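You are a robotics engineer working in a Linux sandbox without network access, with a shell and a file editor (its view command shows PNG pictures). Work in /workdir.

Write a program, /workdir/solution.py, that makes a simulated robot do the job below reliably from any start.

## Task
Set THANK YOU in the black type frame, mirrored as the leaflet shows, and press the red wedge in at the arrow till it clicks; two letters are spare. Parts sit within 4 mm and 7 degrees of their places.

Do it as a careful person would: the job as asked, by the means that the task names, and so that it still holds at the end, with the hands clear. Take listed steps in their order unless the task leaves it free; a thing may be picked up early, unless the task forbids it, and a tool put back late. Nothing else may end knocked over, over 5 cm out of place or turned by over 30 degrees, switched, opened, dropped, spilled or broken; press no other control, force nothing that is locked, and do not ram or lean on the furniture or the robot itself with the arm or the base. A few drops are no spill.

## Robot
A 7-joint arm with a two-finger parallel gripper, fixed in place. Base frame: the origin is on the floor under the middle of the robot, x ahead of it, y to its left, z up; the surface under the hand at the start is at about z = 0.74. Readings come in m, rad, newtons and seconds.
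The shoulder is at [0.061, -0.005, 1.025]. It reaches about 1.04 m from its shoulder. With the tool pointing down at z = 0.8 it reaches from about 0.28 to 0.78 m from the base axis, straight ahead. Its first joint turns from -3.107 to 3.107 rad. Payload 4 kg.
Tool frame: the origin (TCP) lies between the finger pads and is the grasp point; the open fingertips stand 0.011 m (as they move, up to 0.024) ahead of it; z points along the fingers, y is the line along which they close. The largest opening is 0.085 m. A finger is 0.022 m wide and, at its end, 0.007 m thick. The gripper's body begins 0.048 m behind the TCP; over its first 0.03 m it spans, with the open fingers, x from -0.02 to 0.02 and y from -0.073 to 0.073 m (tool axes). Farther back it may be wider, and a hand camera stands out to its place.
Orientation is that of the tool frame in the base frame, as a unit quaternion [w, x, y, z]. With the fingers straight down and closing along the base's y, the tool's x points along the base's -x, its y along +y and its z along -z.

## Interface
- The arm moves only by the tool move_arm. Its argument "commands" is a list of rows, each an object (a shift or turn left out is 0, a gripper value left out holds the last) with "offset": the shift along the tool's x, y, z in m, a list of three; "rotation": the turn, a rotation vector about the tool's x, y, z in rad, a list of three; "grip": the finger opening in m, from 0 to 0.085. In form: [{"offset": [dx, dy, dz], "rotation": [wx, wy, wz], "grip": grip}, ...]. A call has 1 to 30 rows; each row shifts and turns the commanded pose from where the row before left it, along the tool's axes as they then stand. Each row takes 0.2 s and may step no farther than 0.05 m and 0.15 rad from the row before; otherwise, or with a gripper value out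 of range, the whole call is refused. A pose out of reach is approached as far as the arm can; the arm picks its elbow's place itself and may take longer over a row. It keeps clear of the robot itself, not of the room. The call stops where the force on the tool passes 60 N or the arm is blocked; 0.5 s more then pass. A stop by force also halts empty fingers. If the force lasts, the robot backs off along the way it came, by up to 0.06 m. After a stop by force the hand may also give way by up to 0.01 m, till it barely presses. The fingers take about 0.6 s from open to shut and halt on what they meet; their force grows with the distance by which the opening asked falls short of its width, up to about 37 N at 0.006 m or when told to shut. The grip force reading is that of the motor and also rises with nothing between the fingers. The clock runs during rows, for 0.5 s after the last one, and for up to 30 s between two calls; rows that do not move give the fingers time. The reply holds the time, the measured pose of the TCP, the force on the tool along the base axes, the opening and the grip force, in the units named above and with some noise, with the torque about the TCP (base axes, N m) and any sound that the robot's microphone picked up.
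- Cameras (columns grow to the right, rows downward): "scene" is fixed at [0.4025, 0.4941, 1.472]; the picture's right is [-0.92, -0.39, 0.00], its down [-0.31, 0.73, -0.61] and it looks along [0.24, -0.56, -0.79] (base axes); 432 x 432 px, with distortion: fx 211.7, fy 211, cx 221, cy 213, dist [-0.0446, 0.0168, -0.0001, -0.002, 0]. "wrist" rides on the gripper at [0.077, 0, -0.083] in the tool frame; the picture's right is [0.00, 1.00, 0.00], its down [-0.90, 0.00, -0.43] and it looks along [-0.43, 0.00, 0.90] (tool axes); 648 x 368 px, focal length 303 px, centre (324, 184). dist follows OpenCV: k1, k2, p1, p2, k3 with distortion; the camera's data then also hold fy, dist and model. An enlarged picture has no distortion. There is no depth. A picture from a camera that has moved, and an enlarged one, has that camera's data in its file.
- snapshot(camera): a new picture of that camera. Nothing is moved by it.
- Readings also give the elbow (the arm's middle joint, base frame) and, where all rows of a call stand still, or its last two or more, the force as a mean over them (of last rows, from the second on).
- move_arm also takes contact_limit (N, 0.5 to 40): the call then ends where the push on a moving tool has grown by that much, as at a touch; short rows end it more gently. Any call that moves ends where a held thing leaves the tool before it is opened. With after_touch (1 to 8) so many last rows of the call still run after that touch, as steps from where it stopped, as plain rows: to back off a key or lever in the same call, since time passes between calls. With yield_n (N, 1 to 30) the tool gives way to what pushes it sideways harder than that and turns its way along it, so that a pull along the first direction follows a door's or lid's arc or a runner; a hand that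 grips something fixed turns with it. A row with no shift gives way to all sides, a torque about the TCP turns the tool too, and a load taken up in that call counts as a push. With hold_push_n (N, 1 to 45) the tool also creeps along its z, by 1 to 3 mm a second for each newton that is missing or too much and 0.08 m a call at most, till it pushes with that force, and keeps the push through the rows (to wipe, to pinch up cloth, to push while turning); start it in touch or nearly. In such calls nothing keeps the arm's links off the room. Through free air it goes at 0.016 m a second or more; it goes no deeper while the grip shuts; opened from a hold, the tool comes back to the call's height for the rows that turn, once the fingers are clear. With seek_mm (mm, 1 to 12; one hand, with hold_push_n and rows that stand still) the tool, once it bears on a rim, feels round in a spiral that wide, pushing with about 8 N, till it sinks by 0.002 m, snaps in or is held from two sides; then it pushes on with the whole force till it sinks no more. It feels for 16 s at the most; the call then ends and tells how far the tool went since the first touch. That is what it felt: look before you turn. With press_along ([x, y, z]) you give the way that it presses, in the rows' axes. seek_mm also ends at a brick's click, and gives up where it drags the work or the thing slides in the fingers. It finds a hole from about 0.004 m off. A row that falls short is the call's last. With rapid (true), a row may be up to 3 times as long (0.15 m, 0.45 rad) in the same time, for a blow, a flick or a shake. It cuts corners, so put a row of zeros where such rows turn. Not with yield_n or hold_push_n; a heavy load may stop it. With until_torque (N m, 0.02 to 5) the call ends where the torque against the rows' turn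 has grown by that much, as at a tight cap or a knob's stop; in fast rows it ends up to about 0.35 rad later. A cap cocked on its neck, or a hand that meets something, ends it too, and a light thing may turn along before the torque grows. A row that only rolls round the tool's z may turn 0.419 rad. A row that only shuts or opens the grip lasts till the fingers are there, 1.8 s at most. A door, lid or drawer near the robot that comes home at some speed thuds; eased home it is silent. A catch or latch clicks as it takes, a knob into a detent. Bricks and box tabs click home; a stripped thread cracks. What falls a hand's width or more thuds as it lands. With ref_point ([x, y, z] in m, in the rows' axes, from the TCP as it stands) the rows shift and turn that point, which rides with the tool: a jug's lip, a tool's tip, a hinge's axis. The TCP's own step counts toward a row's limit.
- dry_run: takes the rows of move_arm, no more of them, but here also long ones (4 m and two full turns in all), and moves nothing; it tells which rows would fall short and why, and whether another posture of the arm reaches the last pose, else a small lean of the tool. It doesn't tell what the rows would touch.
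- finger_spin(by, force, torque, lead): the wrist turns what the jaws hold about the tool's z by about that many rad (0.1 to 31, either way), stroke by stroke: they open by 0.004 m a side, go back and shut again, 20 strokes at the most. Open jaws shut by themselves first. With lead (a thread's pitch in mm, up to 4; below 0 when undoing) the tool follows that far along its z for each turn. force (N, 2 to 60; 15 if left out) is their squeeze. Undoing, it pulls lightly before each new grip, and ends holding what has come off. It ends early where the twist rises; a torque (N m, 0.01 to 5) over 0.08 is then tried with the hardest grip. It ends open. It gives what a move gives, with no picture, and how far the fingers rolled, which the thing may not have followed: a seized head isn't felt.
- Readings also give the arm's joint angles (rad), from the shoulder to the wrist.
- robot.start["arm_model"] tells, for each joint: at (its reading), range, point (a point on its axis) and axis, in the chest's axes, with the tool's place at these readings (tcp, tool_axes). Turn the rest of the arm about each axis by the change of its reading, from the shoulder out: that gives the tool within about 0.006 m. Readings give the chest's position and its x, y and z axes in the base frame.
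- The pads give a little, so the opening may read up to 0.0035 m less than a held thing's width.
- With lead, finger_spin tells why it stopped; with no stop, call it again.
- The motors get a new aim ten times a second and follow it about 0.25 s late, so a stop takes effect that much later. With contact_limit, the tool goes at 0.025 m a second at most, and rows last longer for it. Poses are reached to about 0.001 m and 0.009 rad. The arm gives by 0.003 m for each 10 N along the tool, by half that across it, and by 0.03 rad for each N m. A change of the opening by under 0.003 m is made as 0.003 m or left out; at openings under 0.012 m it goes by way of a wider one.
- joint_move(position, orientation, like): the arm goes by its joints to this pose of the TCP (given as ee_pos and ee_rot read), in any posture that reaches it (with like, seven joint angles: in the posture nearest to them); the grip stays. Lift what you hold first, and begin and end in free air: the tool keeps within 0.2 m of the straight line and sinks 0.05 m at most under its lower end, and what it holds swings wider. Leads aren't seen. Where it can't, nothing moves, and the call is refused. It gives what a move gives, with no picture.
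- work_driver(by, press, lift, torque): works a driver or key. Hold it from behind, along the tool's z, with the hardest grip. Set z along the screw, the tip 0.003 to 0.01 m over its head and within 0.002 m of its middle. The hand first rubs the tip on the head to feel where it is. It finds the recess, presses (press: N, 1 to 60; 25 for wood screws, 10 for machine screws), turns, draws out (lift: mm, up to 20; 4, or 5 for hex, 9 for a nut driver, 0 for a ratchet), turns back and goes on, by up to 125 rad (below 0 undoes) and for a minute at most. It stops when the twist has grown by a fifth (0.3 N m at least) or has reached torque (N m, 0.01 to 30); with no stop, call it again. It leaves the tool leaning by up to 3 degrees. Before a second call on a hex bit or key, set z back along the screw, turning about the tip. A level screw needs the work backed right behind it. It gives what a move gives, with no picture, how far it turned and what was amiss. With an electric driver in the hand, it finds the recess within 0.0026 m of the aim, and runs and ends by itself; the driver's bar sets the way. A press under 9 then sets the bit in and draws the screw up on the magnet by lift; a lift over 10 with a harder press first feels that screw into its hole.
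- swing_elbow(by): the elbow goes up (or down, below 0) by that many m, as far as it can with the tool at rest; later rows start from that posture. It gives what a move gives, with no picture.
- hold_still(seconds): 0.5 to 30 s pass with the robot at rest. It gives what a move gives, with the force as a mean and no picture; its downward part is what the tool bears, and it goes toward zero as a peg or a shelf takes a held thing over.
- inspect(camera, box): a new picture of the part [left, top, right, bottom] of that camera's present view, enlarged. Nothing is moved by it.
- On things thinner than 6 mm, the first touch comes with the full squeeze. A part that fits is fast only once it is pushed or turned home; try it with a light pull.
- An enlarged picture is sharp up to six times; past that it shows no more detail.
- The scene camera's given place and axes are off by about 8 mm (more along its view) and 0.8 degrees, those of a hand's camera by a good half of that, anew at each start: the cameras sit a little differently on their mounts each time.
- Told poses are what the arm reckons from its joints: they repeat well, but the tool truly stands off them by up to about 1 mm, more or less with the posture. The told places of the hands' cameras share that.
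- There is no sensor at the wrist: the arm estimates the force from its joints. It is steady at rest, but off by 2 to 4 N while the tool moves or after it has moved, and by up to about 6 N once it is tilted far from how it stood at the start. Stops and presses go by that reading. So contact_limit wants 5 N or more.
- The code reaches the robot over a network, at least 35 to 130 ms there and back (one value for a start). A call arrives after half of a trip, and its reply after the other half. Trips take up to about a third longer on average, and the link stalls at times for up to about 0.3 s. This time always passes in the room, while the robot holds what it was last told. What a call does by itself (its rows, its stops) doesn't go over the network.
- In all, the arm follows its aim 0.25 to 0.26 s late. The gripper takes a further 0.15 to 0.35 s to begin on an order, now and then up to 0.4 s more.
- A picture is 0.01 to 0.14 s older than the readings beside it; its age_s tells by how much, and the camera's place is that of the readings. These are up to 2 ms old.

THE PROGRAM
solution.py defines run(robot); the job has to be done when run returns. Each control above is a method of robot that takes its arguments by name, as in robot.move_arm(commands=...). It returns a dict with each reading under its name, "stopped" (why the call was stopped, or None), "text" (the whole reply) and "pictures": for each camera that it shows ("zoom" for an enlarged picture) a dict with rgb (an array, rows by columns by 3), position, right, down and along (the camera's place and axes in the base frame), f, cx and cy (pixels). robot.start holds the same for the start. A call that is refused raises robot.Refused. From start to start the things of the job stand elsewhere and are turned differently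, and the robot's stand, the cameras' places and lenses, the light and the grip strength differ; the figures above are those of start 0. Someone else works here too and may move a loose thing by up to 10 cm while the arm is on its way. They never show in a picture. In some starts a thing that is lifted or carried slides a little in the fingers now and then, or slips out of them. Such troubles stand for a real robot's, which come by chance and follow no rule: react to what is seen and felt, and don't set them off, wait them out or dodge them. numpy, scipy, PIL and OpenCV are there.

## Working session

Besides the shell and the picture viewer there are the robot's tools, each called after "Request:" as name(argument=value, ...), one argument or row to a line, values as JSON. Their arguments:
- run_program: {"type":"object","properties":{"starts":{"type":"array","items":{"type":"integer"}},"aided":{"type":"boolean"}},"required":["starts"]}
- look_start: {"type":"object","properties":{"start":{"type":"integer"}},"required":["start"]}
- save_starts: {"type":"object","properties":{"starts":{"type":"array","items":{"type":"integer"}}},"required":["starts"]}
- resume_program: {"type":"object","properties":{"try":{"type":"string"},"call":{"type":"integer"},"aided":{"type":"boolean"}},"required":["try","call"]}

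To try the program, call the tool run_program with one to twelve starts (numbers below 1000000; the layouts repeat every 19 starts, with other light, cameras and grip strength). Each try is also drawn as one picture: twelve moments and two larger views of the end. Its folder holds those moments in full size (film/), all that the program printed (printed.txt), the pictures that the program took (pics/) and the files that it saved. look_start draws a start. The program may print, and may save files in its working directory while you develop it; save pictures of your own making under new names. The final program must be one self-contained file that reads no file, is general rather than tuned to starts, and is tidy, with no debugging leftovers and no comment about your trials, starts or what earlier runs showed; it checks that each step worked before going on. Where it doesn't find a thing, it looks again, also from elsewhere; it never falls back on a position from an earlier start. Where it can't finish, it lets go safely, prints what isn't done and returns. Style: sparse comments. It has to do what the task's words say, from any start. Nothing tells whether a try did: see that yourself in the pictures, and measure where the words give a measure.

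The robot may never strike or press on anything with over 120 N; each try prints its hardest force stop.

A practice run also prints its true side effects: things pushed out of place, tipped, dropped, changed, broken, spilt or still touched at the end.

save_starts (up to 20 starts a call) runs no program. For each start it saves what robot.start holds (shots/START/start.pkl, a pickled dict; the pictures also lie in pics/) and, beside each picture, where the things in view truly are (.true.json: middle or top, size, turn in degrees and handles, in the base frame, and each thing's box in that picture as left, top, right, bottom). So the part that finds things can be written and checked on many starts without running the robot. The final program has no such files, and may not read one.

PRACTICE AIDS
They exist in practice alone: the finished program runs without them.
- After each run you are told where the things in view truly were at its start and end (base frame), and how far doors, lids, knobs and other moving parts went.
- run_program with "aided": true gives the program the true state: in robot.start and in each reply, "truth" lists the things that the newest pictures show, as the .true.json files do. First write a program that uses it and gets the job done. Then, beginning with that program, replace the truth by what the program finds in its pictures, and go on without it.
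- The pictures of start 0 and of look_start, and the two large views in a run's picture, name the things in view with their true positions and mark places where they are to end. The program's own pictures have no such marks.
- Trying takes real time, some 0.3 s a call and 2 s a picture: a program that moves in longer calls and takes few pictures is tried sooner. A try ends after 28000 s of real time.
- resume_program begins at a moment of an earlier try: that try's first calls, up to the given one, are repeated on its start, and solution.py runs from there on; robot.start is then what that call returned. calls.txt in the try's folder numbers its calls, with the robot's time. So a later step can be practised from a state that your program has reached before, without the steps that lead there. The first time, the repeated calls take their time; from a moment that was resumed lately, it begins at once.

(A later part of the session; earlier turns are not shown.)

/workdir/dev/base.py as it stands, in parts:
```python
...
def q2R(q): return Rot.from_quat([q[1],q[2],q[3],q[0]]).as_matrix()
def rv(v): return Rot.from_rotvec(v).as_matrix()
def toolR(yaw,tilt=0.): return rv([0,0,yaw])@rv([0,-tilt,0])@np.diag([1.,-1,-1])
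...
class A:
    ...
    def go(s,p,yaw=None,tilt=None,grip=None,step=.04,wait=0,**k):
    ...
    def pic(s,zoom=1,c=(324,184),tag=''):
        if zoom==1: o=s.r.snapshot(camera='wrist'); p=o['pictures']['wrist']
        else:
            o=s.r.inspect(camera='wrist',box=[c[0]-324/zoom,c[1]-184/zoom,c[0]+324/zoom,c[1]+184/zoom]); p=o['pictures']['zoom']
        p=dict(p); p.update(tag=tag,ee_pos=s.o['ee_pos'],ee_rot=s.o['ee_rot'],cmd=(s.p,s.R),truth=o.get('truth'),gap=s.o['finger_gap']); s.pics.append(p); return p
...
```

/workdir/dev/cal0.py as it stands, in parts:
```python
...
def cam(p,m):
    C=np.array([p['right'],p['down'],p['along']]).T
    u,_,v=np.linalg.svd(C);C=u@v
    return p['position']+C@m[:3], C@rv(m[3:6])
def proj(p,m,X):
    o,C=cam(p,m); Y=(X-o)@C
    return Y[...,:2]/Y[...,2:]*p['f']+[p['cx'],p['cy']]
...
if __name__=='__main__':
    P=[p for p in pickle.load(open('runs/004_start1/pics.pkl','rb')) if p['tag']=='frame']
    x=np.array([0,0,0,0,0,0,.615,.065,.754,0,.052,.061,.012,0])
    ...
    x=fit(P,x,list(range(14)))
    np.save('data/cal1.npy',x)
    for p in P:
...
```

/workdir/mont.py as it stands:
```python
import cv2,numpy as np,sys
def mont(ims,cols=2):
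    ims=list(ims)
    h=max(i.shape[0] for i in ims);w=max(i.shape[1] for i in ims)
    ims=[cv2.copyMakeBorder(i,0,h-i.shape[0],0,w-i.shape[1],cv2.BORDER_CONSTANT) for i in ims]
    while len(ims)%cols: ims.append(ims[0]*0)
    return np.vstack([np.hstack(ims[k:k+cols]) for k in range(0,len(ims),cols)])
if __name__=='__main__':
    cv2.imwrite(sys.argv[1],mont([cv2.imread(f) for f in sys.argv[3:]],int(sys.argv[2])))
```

Request:
run_program(
  starts=[1],
)

```text
start 1: the program ran to its end; ended at 65 s after 39 calls; force stops 0; side effects: none; picture: runs/005_start1/film.png
truly, at the start (base frame, m): letter t type block middle [0.7, -0.126, 0.762], turned -26.0 degrees; letter h type block middle [0.65, 0.219, 0.762], turned 89.0 degrees; letter a type block middle [0.7, -0.204, 0.762], turned -2.0 degrees; letter n type block middle [0.685, 0.422, 0.762], turned 16.0 degrees; letter k type block middle [0.71, 0.185, 0.762], turned 83.0 degrees; heart type block middle [0.713, 0.024, 0.762], turned -2.0 degrees; letter y type block middle [0.57, 0.271, 0.762], turned -92.0 degrees; letter o type block middle [0.689, -0.274, 0.762], turned -133.0 degrees; letter u type block middle [0.652, 0.368, 0.762], turned -75.0 degrees; heart type block middle [0.741, -0.06, 0.762], turned 119.0 degrees; spacing bar middle [0.547, 0.401, 0.758], turned 149.0 degrees; spacing bar middle [0.449, -0.2, 0.757], turned 32.0 degrees; red locking wedge middle [0.537, -0.054, 0.757], turned 8.0 degrees; black type frame middle [0.615, 0.065, 0.758], turned -90.0 degrees; green project board middle [0.615, 0.065, 0.745], turned -90.0 degrees; letter e type block middle [0.605, -0.15, 0.762], turned -94.0 degrees
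truly, at the end (base frame, m): letter t type block middle [0.7, -0.126, 0.762], turned -26.0 degrees; letter a type block middle [0.7, -0.204, 0.762], turned -2.0 degrees; letter n type block middle [0.685, 0.422, 0.762], turned 16.0 degrees; heart type block middle [0.713, 0.024, 0.762], turned -2.0 degrees; letter u type block middle [0.652, 0.368, 0.762], turned -75.0 degrees; heart type block middle [0.741, -0.06, 0.762], turned 119.0 degrees; spacing bar middle [0.547, 0.401, 0.758], turned 149.0 degrees; red locking wedge middle [0.537, -0.054, 0.757], turned 8.0 degrees; black type frame middle [0.615, 0.065, 0.758], turned -90.0 degrees; green project board middle [0.615, 0.065, 0.745], turned -90.0 degrees; letter v type block middle [0.68, -0.08, 0.762], turned -85.0 degrees; type setting leaflet middle [0.894, 0.072, 0.873], turned -90.0 degrees
0.085 stopped in row 9: the force on the tool changed by as much as was asked; the commanded pose now lies on the row's line, as far along as the tool got z0.7606 f0.4 gap0.0852 | z0.7604 f2.6 z0.7598 f4.0 z0.7598 f5.9
time: 15.3
ee_pos: [0.4822, 0.1, 0.7598]
ee_rot: [0.003, -0.706, 0.708, -0.002]
wrist_force: [0.7, 0.5, 7.0]
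mean force: [0.56, 0.22, 6.72]
torque: [0.08, -0.47, 0.06]
finger_gap: 0.0861
grasp_force: 1.2
joint angles: [0.297, 0.716, 0.098, 1.911, -0.131, 0.515, -1.681]
elbow: [0.326, 0.075, 1.342]
joints allow a turn about the tool's z of: [2.269, -5.934]
chest position: [-0.0002, -0.0001, 1.0246]
chest axes: [[1.0, 0.0, 0.0001], [0.0, 1.0, 0.0], [-0.0001, 0.0, 1.0]] dict_keys(['stopped', 'text', 'time', 'ee_pos', 'ee_rot', 'wrist_force', 'mean force', 'torque', 'finger_gap', 'grasp_force', 'joint angles', 'elbow', "joints allow a turn about the tool's z of", 'chest position', 'chest axes', 'pictures'])
0.06 stopped in row 6: the force on the tool changed by as much as was asked; the commanded pose now lies on the row's line, as far along as the tool got z0.7689 f1.3 gap0.0603 | z0.7686 f4.2 z0.7683 f6.2 z0.7678 f6.9
0.045 stopped in row 5: the force on the tool changed by as much as was asked; the commanded pose now lies on the row's line, as far along as the tool got z0.772 f4.2 gap0.0453 | z0.7718 f6.5 z0.7717 f9.1 z0.7718 f10.9
0.03 stopped in row 5: the force on the tool changed by as much as was asked; the commanded pose now lies on the row's line, as far along as the tool got z0.7737 f2.7 gap0.0303 | z0.7737 f4.5 z0.7736 f8.6 z0.7736 f10.6
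0.02 stopped in row 5: the force on the tool changed by as much as was asked; the commanded pose now lies on the row's line, as far along as the tool got z0.7742 f2.2 gap0.0204 | z0.7742 f3.8 z0.7741 f8.1 z0.7741 f10.2
0 stopped in row 5: the force on the tool changed by as much as was asked; the commanded pose now lies on the row's line, as far along as the tool got z0.774 f3.0 gap0.0 | z0.774 f4.7 z0.7739 f9.1 z0.7739 f11.2
```

```bash
cd /workdir; python3 mont.py v/a.png 4 runs/005_start1/pics/*zoom.png
```

```text
(no output)
```

View /workdir/v/a.png

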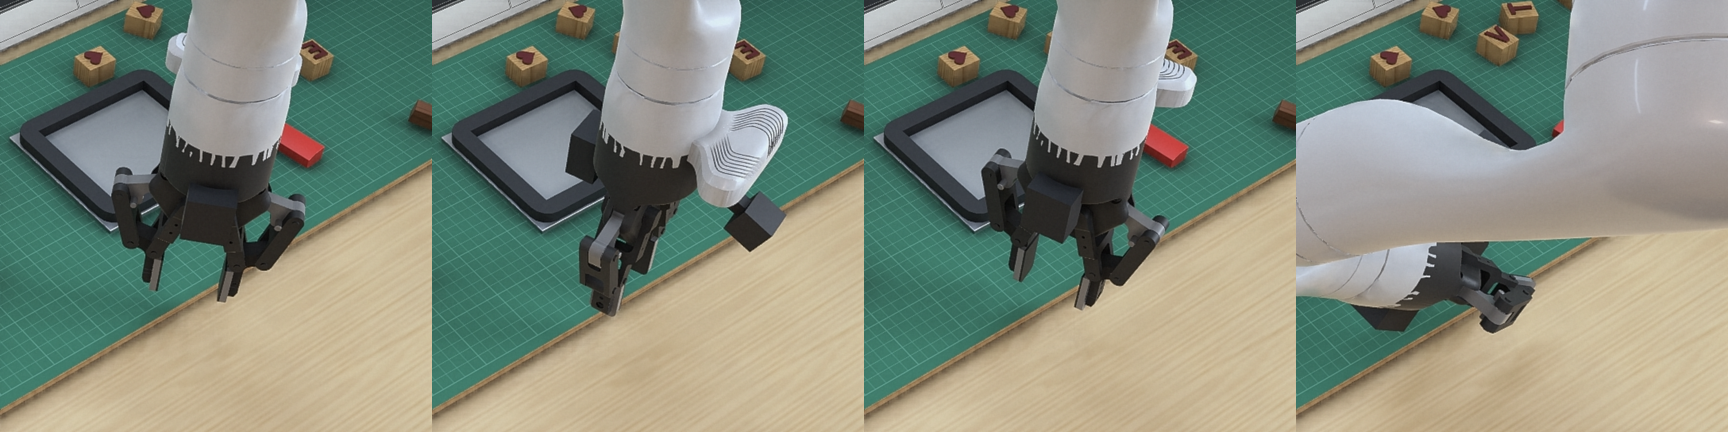

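```bash
cd /workdir; cat > /tmp/t.py <<'EOF'
import sys; sys.path.insert(0,'/workdir/dev')
from base import *
import json,glob,itertools
from mont import mont
fs=sorted(glob.glob('runs/005_start1/pics/*zoom.png'))
out=[]
g=.045/2;tip=.0221
B=[((-.011,.011),(g,g+.008),(tip-.038,tip)),((-.014,.014),(g,g+.03),(tip-.065,tip-.038)),((-.02,.02),(-.073,.073),(-.1,-.048)),
((.062,.105),(-.016,.016),(-.118,-.072)),((-.068,-.03),(-.02,.02),(-.135,-.095)),((.03,.085),(-.046,.046),(-.16,-.125)),((-.04,.04),(-.04,.04),(-.2,-.078))]
for f,(yaw,t) in zip(fs[:3],[(2.3-np.pi,0),(-2.8,0),(-1.2,0)]):
    p=json.load(open(f[:-3]+'json'));im=cv2.resize(cv2.imread(f),None,fx=2,fy=2,interpolation=cv2.INTER_CUBIC)
    im=(255*(im/255.)**.6).astype(np.uint8)
    R=toolR(yaw,t)
    def pr(X):
        d=np.array([.45,.15,.8])+R@X-p['position']
        return (np.array([d@p['right'],d@p['down']])/(d@p['along'])*p['f']+[p['cx'],p['cy']])*2+[float(sys.argv[1]),float(sys.argv[2])]
    for b,c in zip(B[:5],[(0,255,255),(255,0,0),(0,255,0),(0,0,255),(255,0,255)]):
        V=list(itertools.product(*b))
        for u,v in itertools.combinations(V,2):
            if sum(np.array(u)!=np.array(v))==1: cv2.line(im,tuple(pr(np.array(u)).astype(int)),tuple(pr(np.array(v)).astype(int)),c,1,cv2.LINE_AA)
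    out.append(im[150:680,200:760])
cv2.imwrite('v/a.png',mont(out,3))
EOF
PYTHONPATH=. python3 /tmp/t.py 0 0
```

```text
Traceback (most recent call last):
  File "/tmp/t.py", line 2, in <module>
    from base import *
  File "/workdir/dev/base.py", line 1, in <module>
    import numpy as np, cv2, pickle, os, sys
ModuleNotFoundError: No module named 'cv2'
```

View /workdir/v/a.png

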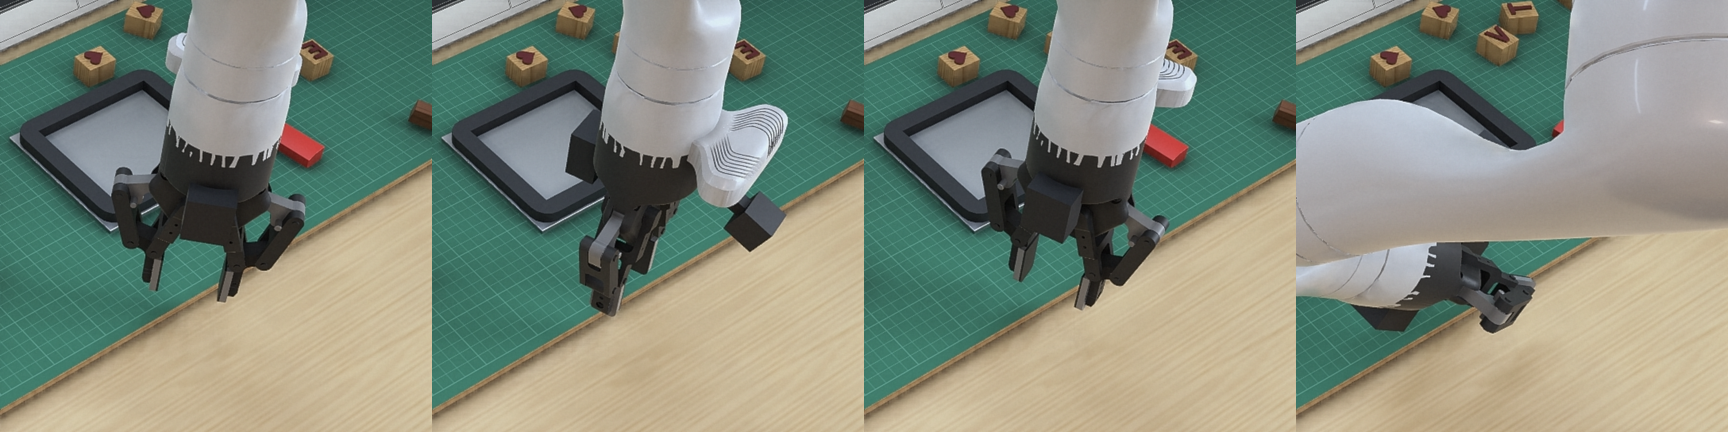

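```bash
cd /workdir; cp mont.py dev/; python3 /tmp/t.py 0 0
```

```text
(no output)
```

View /workdir/v/a.png

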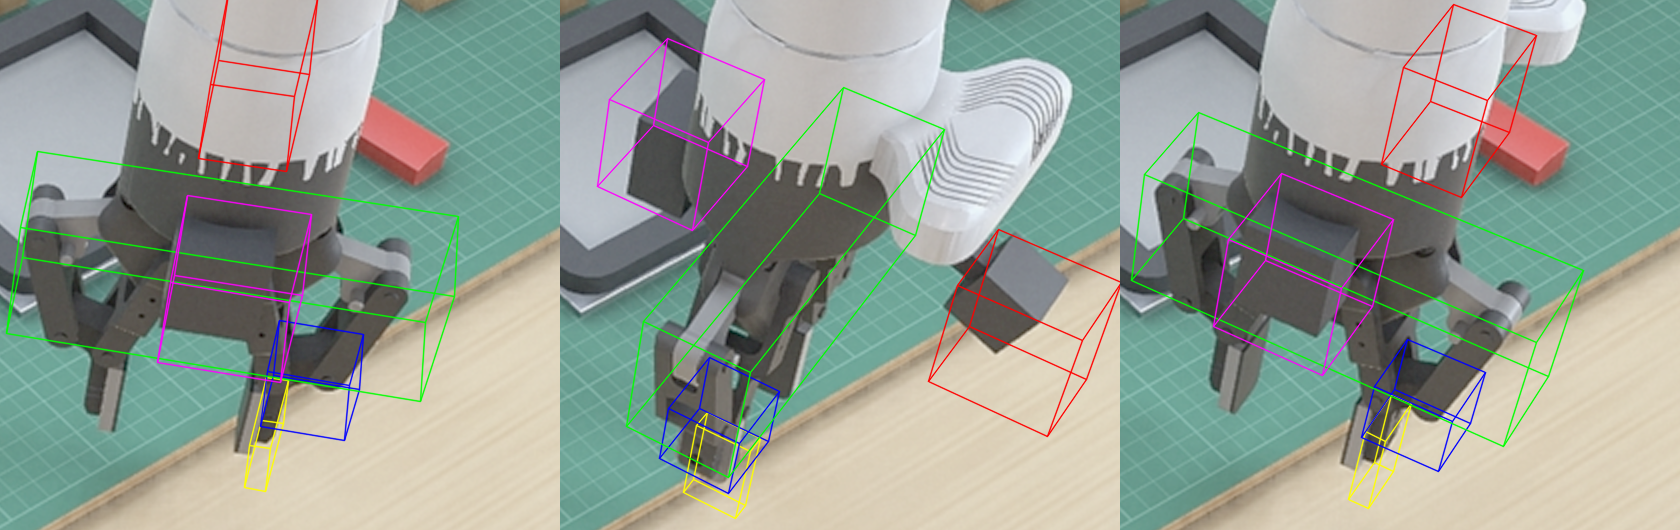

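```bash
cd /workdir; cat > dev/glyph0.py <<'EOF'
import sys; sys.path.insert(0,'/workdir/dev')
from cal0 import *
from mont import mont
P=pickle.load(open('runs/004_start1/pics.pkl','rb')); x=np.load('data/cal1.npy')
out=[];G={}
def rect(p,c,yaw,z,half=.022,s=.0001):
    t=np.arange(-half,half+s/2,s);U,V=np.meshgrid(t,-t)
    X=np.stack([U,V,0*U],-1)@rv([0,0,yaw]).T+[c[0],c[1],z]
    q=proj(p,x,X).astype(np.float32)
    return cv2.remap(p['rgb'],q[...,0],q[...,1],cv2.INTER_CUBIC).astype(float)
for p in P:
    if not('block' in p['tag'] or p['tag']=='v'): continue
    o,C=cam(p,x); cc=o+C[:,2]*(0.77-o[2])/C[2,2]
    t=min(p['truth'],key=lambda t:np.linalg.norm(t['centre']-cc))
    c=np.array(t['centre'][:2]);yaw=np.radians(t['yaw']);z=.7705
    for it in range(3):
        im=rect(p,c,yaw,z); m=(im[...,0]-im[...,1]>-18).astype(np.uint8)
        cs,_=cv2.findContours(m,cv2.RETR_EXTERNAL,cv2.CHAIN_APPROX_NONE);k=max(cs,key=cv2.contourArea)[:,0].astype(float)
        k=(k-220)*[1,-1]*.1
        L=[]
        for ax,h,o2 in((0,12,15),(1,15,12)):
            for s in(1,-1):
                q=k[(abs(k[:,ax]*s-h)<2.5)&(abs(k[:,1-ax])<o2-3)];L.append(np.polyfit(q[:,1-ax],q[:,ax],1))
        L=np.array(L);d=np.array([L[0,1]+L[1,1],L[2,1]+L[3,1]])/2
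        c=c+rv([0,0,yaw])[:2,:2]@d/1000; yaw+=(L[2,0]+L[3,0]-L[0,0]-L[1,0])/4
    w,h=L[0,1]-L[1,1],L[2,1]-L[3,1]
    im=rect(p,c,yaw,z+.003,half=.016)
    g=cv2.GaussianBlur(im[...,1]-.55*im[...,2],(0,0),1)
    inner=g[20:-20,50:-50]; lo,hi=np.percentile(inner,[12,80])
    m=(g<lo+.3*(hi-lo));m[:22]=m[-22:]=0;m[:,:50]=m[:,-50:]=0
    cs,_=cv2.findContours(m.astype(np.uint8),cv2.RETR_LIST,cv2.CHAIN_APPROX_NONE)
    n=t['name'].replace('letter ','').split()[0]
    polys=[cv2.approxPolyDP(k,2.5,True)[:,0] for k in cs if cv2.contourArea(k)>500]
    print(n,np.round(c*1000-np.array(t['centre'][:2])*1000,1),round(np.degrees(yaw)-t['yaw'],1),round(w,2),round(h,2))
    for k in polys: print('    ',' '.join(f'{a:.1f},{b:.1f}' for a,b in (k-160)*[.1,-.1]))
    v=np.clip(im,0,255).astype(np.uint8)[...,::-1].copy();cv2.polylines(v,polys,True,(255,0,0));out.append(v)
    G[n]=im
pickle.dump(G,open('data/glyph_ims.pkl','wb'))
cv2.imwrite('v/a.png',mont(out,4))
EOF
python3 dev/glyph0.py
```

```text
t [-0.9 -0. ] 0.4 24.55 30.58
     -7.7,11.0 -7.9,7.2 -7.4,6.9 -4.8,6.9 -3.7,6.0 -3.1,6.4 -2.1,5.4 -1.9,-10.8 -1.4,-11.1 1.7,-11.0 2.1,-9.8 2.2,2.9 2.7,5.1 3.4,6.2 4.3,6.7 8.0,7.2 8.0,10.7 7.7,11.0
h [-0.7  0.2] 0.6 24.43 30.5
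     -7.8,10.8 -7.9,-10.8 -4.2,-10.9 -3.9,-2.5 -3.1,-2.1 0.2,-2.0 3.1,-2.3 3.7,-2.7 4.1,-10.8 7.8,-10.9 7.9,10.7 4.1,10.8 3.9,3.5 3.4,3.0 3.8,2.5 2.7,2.6 1.8,2.0 -0.4,1.9 -3.1,2.0 -3.7,2.4 -4.1,10.7
a [-0.8  0.1] 0.1 24.59 30.6
     -2.2,10.9 -9.0,-10.9 -5.0,-11.0 -2.9,-6.7 0.4,-6.5 2.1,-6.7 2.6,-7.3 3.4,-6.9 5.1,-10.9 9.0,-10.9 8.4,-8.0 2.4,10.9
n [-0.8  0.4] 0.3 24.51 30.57
     -7.7,10.9 -8.0,6.2 -7.9,-10.7 -7.3,-11.0 -3.9,-11.0 0.5,-3.3 2.2,-1.5 2.4,-1.8 3.5,-1.6 4.1,-2.8 4.2,-10.9 7.8,-10.9 7.9,10.9 3.9,10.9 -1.5,1.2 -2.9,0.1 -3.7,0.9 -4.1,10.8
k [-0.8  0.3] 0.2 24.57 30.55
     -8.3,10.9 -7.3,9.0 -2.8,3.6 -1.4,1.1 -8.8,-10.9 -4.4,-10.9 -0.5,-5.2 1.0,-3.8 2.4,-4.6 2.7,-4.1 3.8,-4.4 4.2,-10.9 7.8,-10.9 7.9,10.9 4.1,10.8 3.9,5.1 2.7,5.2 2.2,4.1 -3.7,10.9
heart [-0.7  0.3] -0.0 24.64 30.58
     -6.7,8.1 -8.4,6.7 -9.1,5.5 -9.3,3.2 -9.0,2.0 -7.4,-0.5 -1.9,-5.6 0.2,-8.2 1.3,-6.5 8.4,0.5 9.6,3.7 9.2,5.7 7.5,7.7 5.5,8.5 3.6,8.4 2.1,7.6 0.2,5.8 -3.4,8.4 -5.3,8.5
y [-0.9  0.5] 0.6 24.52 30.58
     -8.9,10.9 -2.0,-2.0 -1.9,-10.8 1.7,-10.9 2.0,-2.0 8.8,10.9 4.7,11.0 1.4,5.2 -0.2,4.3 -1.7,5.8 -4.7,10.9
o [-0.6 -0.1] 0.6 24.59 30.56
     -0.2,6.9 1.1,6.8 2.5,6.1 3.4,5.0 4.0,3.1 3.8,-3.9 1.7,-6.4 0.7,-6.8 -0.5,-6.6 -1.6,-5.8 -2.6,-5.9 -3.4,-4.9 -3.9,-3.3 -3.8,3.7 -2.7,5.8
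     -0.9,10.9 -4.5,9.6 -7.1,6.7 -7.8,4.9 -8.1,2.4 -8.0,-3.4 -7.2,-6.5 -5.3,-8.9 -2.1,-10.7 0.6,-10.9 3.9,-9.9 5.2,-9.0 7.1,-6.7 8.0,-2.9 8.0,3.0 7.1,6.7 5.1,9.1 4.0,10.0 1.7,10.8
u [-0.7  0.5] 0.3 24.56 30.56
     -7.8,10.9 -8.0,-2.8 -6.9,-7.0 -5.1,-9.1 -2.0,-10.7 1.5,-10.8 4.0,-9.9 6.6,-7.5 7.9,-4.5 7.9,10.8 4.8,11.0 4.1,10.6 3.9,-4.1 2.6,-6.0 1.2,-6.8 -0.3,-6.9 -2.8,-5.7 -3.8,-3.9 -4.1,10.8
heart [-0.9  0.3] 0.4 24.57 30.59
     6.8,8.0 5.1,8.5 3.7,8.4 0.6,6.6 -1.1,6.9 -3.5,8.3 -5.5,8.4 -8.0,7.2 -9.2,5.5 -9.5,3.7 -8.6,0.6 -2.3,-5.4 -0.1,-8.2 1.5,-6.2 7.3,-0.8 9.0,1.7 9.5,3.8 9.2,5.4 8.3,6.9
e [-0.9  0.2] 0.4 24.57 30.59
     -6.9,10.9 -6.8,7.2 2.2,6.9 3.5,5.1 3.0,2.2 -4.8,2.0 -5.0,1.7 -4.9,-1.7 -4.6,-1.9 1.4,-1.9 3.4,-2.4 3.2,-6.6 1.4,-7.0 -6.8,-7.0 -6.9,-10.8 7.3,-10.9 7.4,10.8 5.5,11.1
v [-0.8  0.3] 0.3 24.6 30.63
     -8.9,11.0 -7.5,5.4 -2.4,-10.8 2.3,-10.9 8.1,7.2 8.9,10.9 5.0,10.9 1.7,0.4 0.9,-0.9 0.3,-1.1 -1.4,-0.5 -5.1,10.9
```

View /workdir/v/a.png

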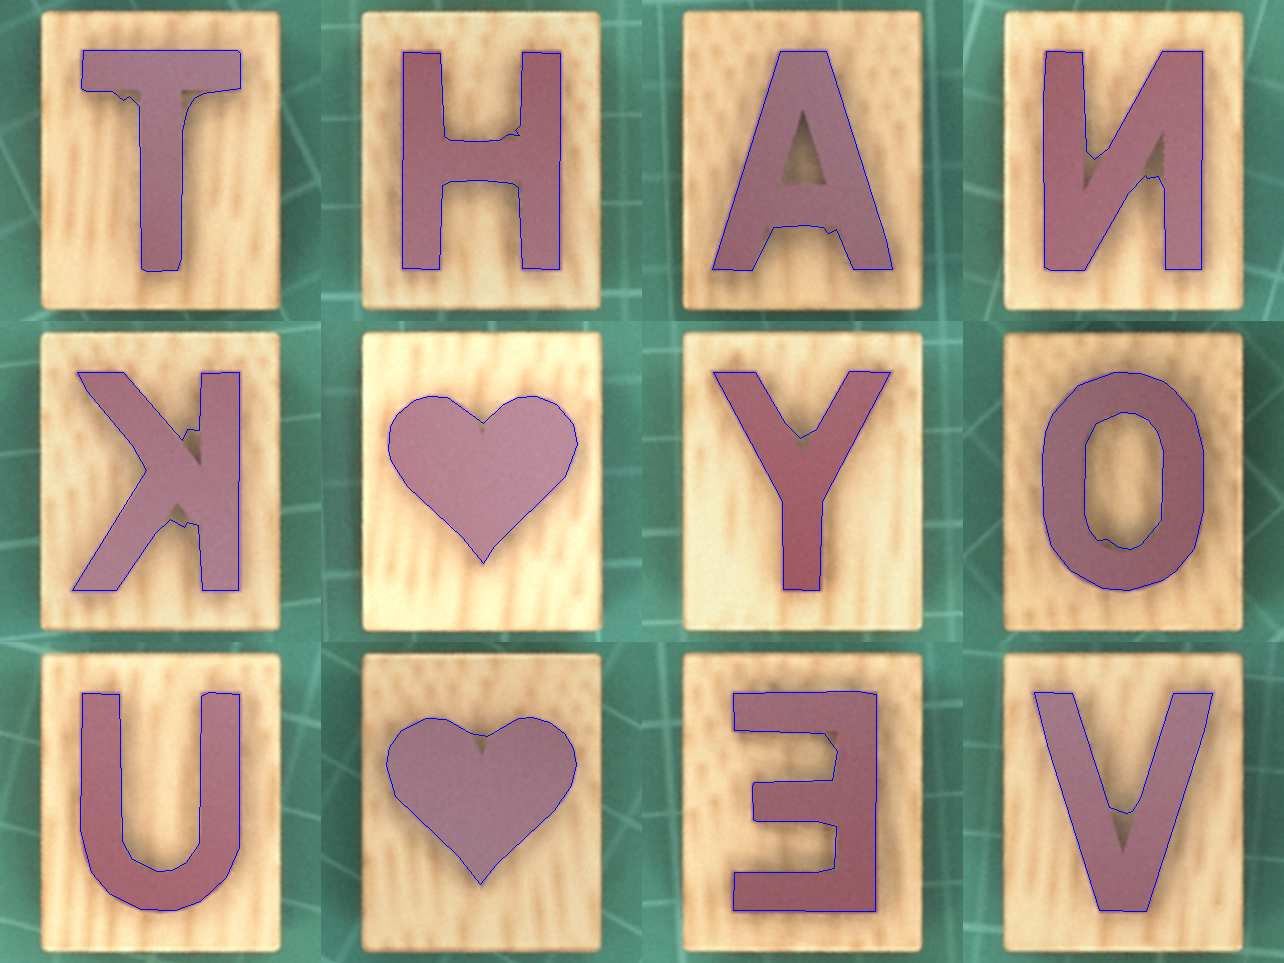

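```bash
cd /workdir; cat > solution.py <<'EOF'
import sys; sys.path.insert(0,'/workdir/dev')
from base import *
np.set_printoptions(suppress=True,linewidth=200)
def run(robot):
    a=A(robot)
    def rep(s):
        o=a.o; print(s,np.round((o['ee_pos']-a.p)*1000,1),np.round(Rot.from_matrix(q2R(o['ee_rot'])@a.R.T).as_rotvec()*1000),o['wrist_force'],o['finger_gap'],o['grasp_force'],(o['stopped'] or '')[:30])
    P=np.array([.65,.065,.81])
    a.go(P,-1.57,0); rep('arr')
    for k in range(3): a.go(P); rep('still')
    for k in (1,2,3,4,3,2,1,0): a.go(P+[0,k*.0004,0]); rep(f'y{k}')
    for k in (1,2,0): a.go(P+[k*.0004,0,k*.0004],-1.57+k*.005); rep(f'xz{k}')
    # H block
    a.go([.65,.219,.83],-1.57+np.radians(-1),grip=.04); rep('above')
    a.go([.65,.219,.77-.007+.0238],step=.02); rep('down')
    for g in (.034,.031,.028,.024,0):
        a.go(a.p,grip=g,wait=4); rep(f'g{g}')
    a.go(a.p+[0,0,.04]); rep('lift'); a.pic(1); a.pic(3,(324,300))
    a.go([.652,.065+.04,.83],-1.57); a.pic(1); rep('over')
    a.go([.652,.065+.04,.754+.013+.0238+.002],step=.01); rep('in'); a.pic(3,(324,300))
    for k in range(7,15): a.go([.652,.065+.04+k*.001,a.p[2]]); rep(f'side{k}')
    a.go([.652,.065+.047,a.p[2]]); rep('back')
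    for k in range(4): a.go(a.p-[0,0,.0013]); rep(f'z{a.p[2]:.4f}')
    a.go(a.p+[0,0,.002])
    a.go(a.p,grip=.034,wait=4); rep('open')
    a.go(a.p+[0,0,.04]); a.pic(1)
    pickle.dump(a.pics,open('pics.pkl','wb'))
EOF
```

```text
(no output)
```

Request:
run_program(
  starts=[1],
  aided=true,
)

```text
start 1: the program ran to its end; ended at 46 s after 47 calls; force stops 0; side effects: none; picture: runs/006_start1/film.png
truly, at the start (base frame, m): letter t type block middle [0.7, -0.126, 0.762], turned -26.0 degrees; letter h type block middle [0.65, 0.219, 0.762], turned 89.0 degrees; letter a type block middle [0.7, -0.204, 0.762], turned -2.0 degrees; letter n type block middle [0.685, 0.422, 0.762], turned 16.0 degrees; letter k type block middle [0.71, 0.185, 0.762], turned 83.0 degrees; heart type block middle [0.713, 0.024, 0.762], turned -2.0 degrees; letter y type block middle [0.57, 0.271, 0.762], turned -92.0 degrees; letter o type block middle [0.689, -0.274, 0.762], turned -133.0 degrees; letter u type block middle [0.652, 0.368, 0.762], turned -75.0 degrees; heart type block middle [0.741, -0.06, 0.762], turned 119.0 degrees; spacing bar middle [0.547, 0.401, 0.758], turned 149.0 degrees; spacing bar middle [0.449, -0.2, 0.757], turned 32.0 degrees; red locking wedge middle [0.537, -0.054, 0.757], turned 8.0 degrees; black type frame middle [0.615, 0.065, 0.758], turned -90.0 degrees; green project board middle [0.615, 0.065, 0.745], turned -90.0 degrees; letter e type block middle [0.605, -0.15, 0.762], turned -94.0 degrees
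truly, at the end (base frame, m): letter t type block middle [0.7, -0.126, 0.762], turned -26.0 degrees; letter h type block middle [0.652, 0.113, 0.767], turned 90.0 degrees; letter a type block middle [0.7, -0.204, 0.762], turned -2.0 degrees; letter n type block middle [0.685, 0.422, 0.762], turned 16.0 degrees; letter k type block middle [0.71, 0.185, 0.762], turned 83.0 degrees; heart type block middle [0.713, 0.024, 0.762], turned -2.0 degrees; letter y type block middle [0.57, 0.271, 0.762], turned -92.0 degrees; letter o type block middle [0.689, -0.274, 0.762], turned -133.0 degrees; letter u type block middle [0.652, 0.368, 0.762], turned -75.0 degrees; heart type block middle [0.741, -0.06, 0.762], turned 119.0 degrees; spacing bar middle [0.547, 0.401, 0.758], turned 149.0 degrees; spacing bar middle [0.449, -0.2, 0.757], turned 33.0 degrees; red locking wedge middle [0.537, -0.054, 0.757], turned 8.0 degrees; black type frame middle [0.615, 0.066, 0.758], turned -90.0 degrees; green project board middle [0.615, 0.065, 0.745], turned -90.0 degrees; letter v type block middle [0.68, -0.08, 0.762], turned -85.0 degrees
 1.2] 0.0852 0.1 
still [-0.6 -0.4  0.1] [-0.  3.  5.] [-0.1, 1.0, 1.1] 0.0852 0.1 
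still [-0.7 -0.4  0.1] [-0.  3.  5.] [0.0, 0.9, 1.0] 0.0852 0.0 
still [-0.7 -0.4  0.1] [-0.  3.  5.] [-0.1, 0.9, 1.2] 0.0852 0.1 
y1 [-0.6 -0.8  0.1] [-0.  3.  5.] [-0.2, 0.9, 1.1] 0.0852 0.1 
y2 [-0.2 -0.7  0. ] [-1.  1.  5.] [0.0, 1.0, -0.5] 0.0852 0.1 
y3 [-0.2 -0.9  0.1] [-0.  3.  5.] [-0.1, 1.1, -0.6] 0.0852 0.0 
y4 [-0.9 -0.7  0. ] [-0.  3.  5.] [0.7, 0.6, 0.1] 0.0852 0.1 
y3 [-0.8 -0.3  0. ] [-0.  3.  5.] [0.6, 0.7, -0.1] 0.0852 0.0 
y2 [-0.1 -0.5  0. ] [-0.  3.  5.] [-0.2, 1.1, -0.3] 0.0852 0.1 
y1 [-0.2  0.  -0.1] [-0.  3.  5.] [-0.5, 1.0, -0.2] 0.0852 0.1 
y0 [-0.9 -0.4  0.1] [-0.  3.  5.] [0.8, 1.0, 0.4] 0.0852 0.1 
xz1 [-1.2 -0.3 -0.2] [-0.  3. -0.] [0.7, 0.8, 0.4] 0.0852 0.0 
xz2 [ 0.  -0.4  0.4] [-0.  3.  3.] [0.1, 0.8, -0.4] 0.0852 0.0 
xz0 [-0.7 -0.5 -0.1] [-0.  3.  5.] [1.1, -0.1, -0.4] 0.0852 0.1 
above [-0.2 -0.1 -0.1] [-1.  4.  3.] [-1.4, 0.2, -1.0] 0.0405 0.1 
down [-0.4 -0.6  0. ] [-1.  4.  3.] [-0.7, 0.2, 0.4] 0.0405 0.0 
g0.034 [-0.5 -0.5  0.1] [-1.  4.  3.] [-0.6, 0.1, -0.1] 0.0345 0.0 
g0.031 [-0.5 -0.5  0.2] [-1.  4.  3.] [-0.7, 0.2, -0.1] 0.0315 0.1 
g0.028 [-0.5 -0.5  0.2] [-1.  4.  3.] [-0.5, 0.3, 0.1] 0.03 17.6 
g0.024 [-0.5 -0.5  0.2] [-1.  4.  3.] [-0.4, 0.1, 0.3] 0.03 25.1 
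g0 [-0.5 -0.5  0.2] [-1.  4.  3.] [-0.5, -0.1, 0.2] 0.03 31.3 
lift [-0.3 -0.4  0.3] [-1.  4.  1.] [-0.7, 1.3, -1.5] 0.03 31.1 
over [-0.9  0.7  0. ] [ 4.  1. -4.] [-0.5, -0.3, -0.9] 0.03 31.2 
in [-0.2 -0.6  0.1] [ 1.  1. -4.] [0.3, 0.2, 0.8] 0.03 31.7 
side7 [-0.8 -0.9 -0. ] [-0.  3. -4.] [-0.3, 0.1, 0.1] 0.03 31.5 
side8 [-0.5  0.2 -0.3] [-0.  3. -4.] [-0.6, -0.3, -0.6] 0.03 31.7 
side9 [-0.5 -0.8 -0.3] [-0.  3. -4.] [-0.6, -0.4, -0.8] 0.03 31.6 
side10 [-0.5 -1.7 -0.5] [-1.  1. -4.] [0.1, -2.2, 0.0] 0.03 31.6 
side11 [-0.5 -2.6 -0.1] [-4.  1. -4.] [-0.6, -3.4, -0.7] 0.03 31.2 
side12 [-0.4 -3.5 -0.1] [-7.  1. -4.] [-0.8, -4.8, 0.4] 0.03 31.2 
side13 [-0.4 -4.5 -0.1] [-7.  1. -4.] [-0.8, -5.0, 0.2] 0.03 31.6 
side14 [-0.4 -4.7  0.2] [-7.  1. -4.] [-0.1, -5.6, 0.0] 0.03 31.8 
back [ 0.1 -0.3 -0. ] [ 1.  1. -4.] [-0.2, 1.2, -0.4] 0.03 31.2 
z0.7915 [-0.2 -0.3  0.6] [-0.  3. -4.] [-0.9, 1.2, 0.4] 0.03 31.0 
z0.7902 [-0.1 -0.3  1.9] [-0.  3. -4.] [-1.3, 1.2, 2.1] 0.03 31.5 
z0.7889 [-0.1 -0.3  3.1] [-0.  3. -4.] [-2.4, 0.8, 5.6] 0.03 30.5 
z0.7876 [ 0.  -0.3  4.4] [-0.  3. -4.] [-3.1, 0.6, 7.0] 0.03 31.8 
open [-0.1 -0.3  2.5] [-0.  3. -4.] [-1.1, 1.2, -0.1] 0.0339 0.0
```

```bash
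cd /workdir; python3 -c "
import pickle,cv2
from mont import mont
P=pickle.load(open('runs/006_start1/pics.pkl','rb'))
cv2.imwrite('v/a.png',mont([p['rgb'][...,::-1] for p in P[1:]]))"
```

```text
(no output)
```

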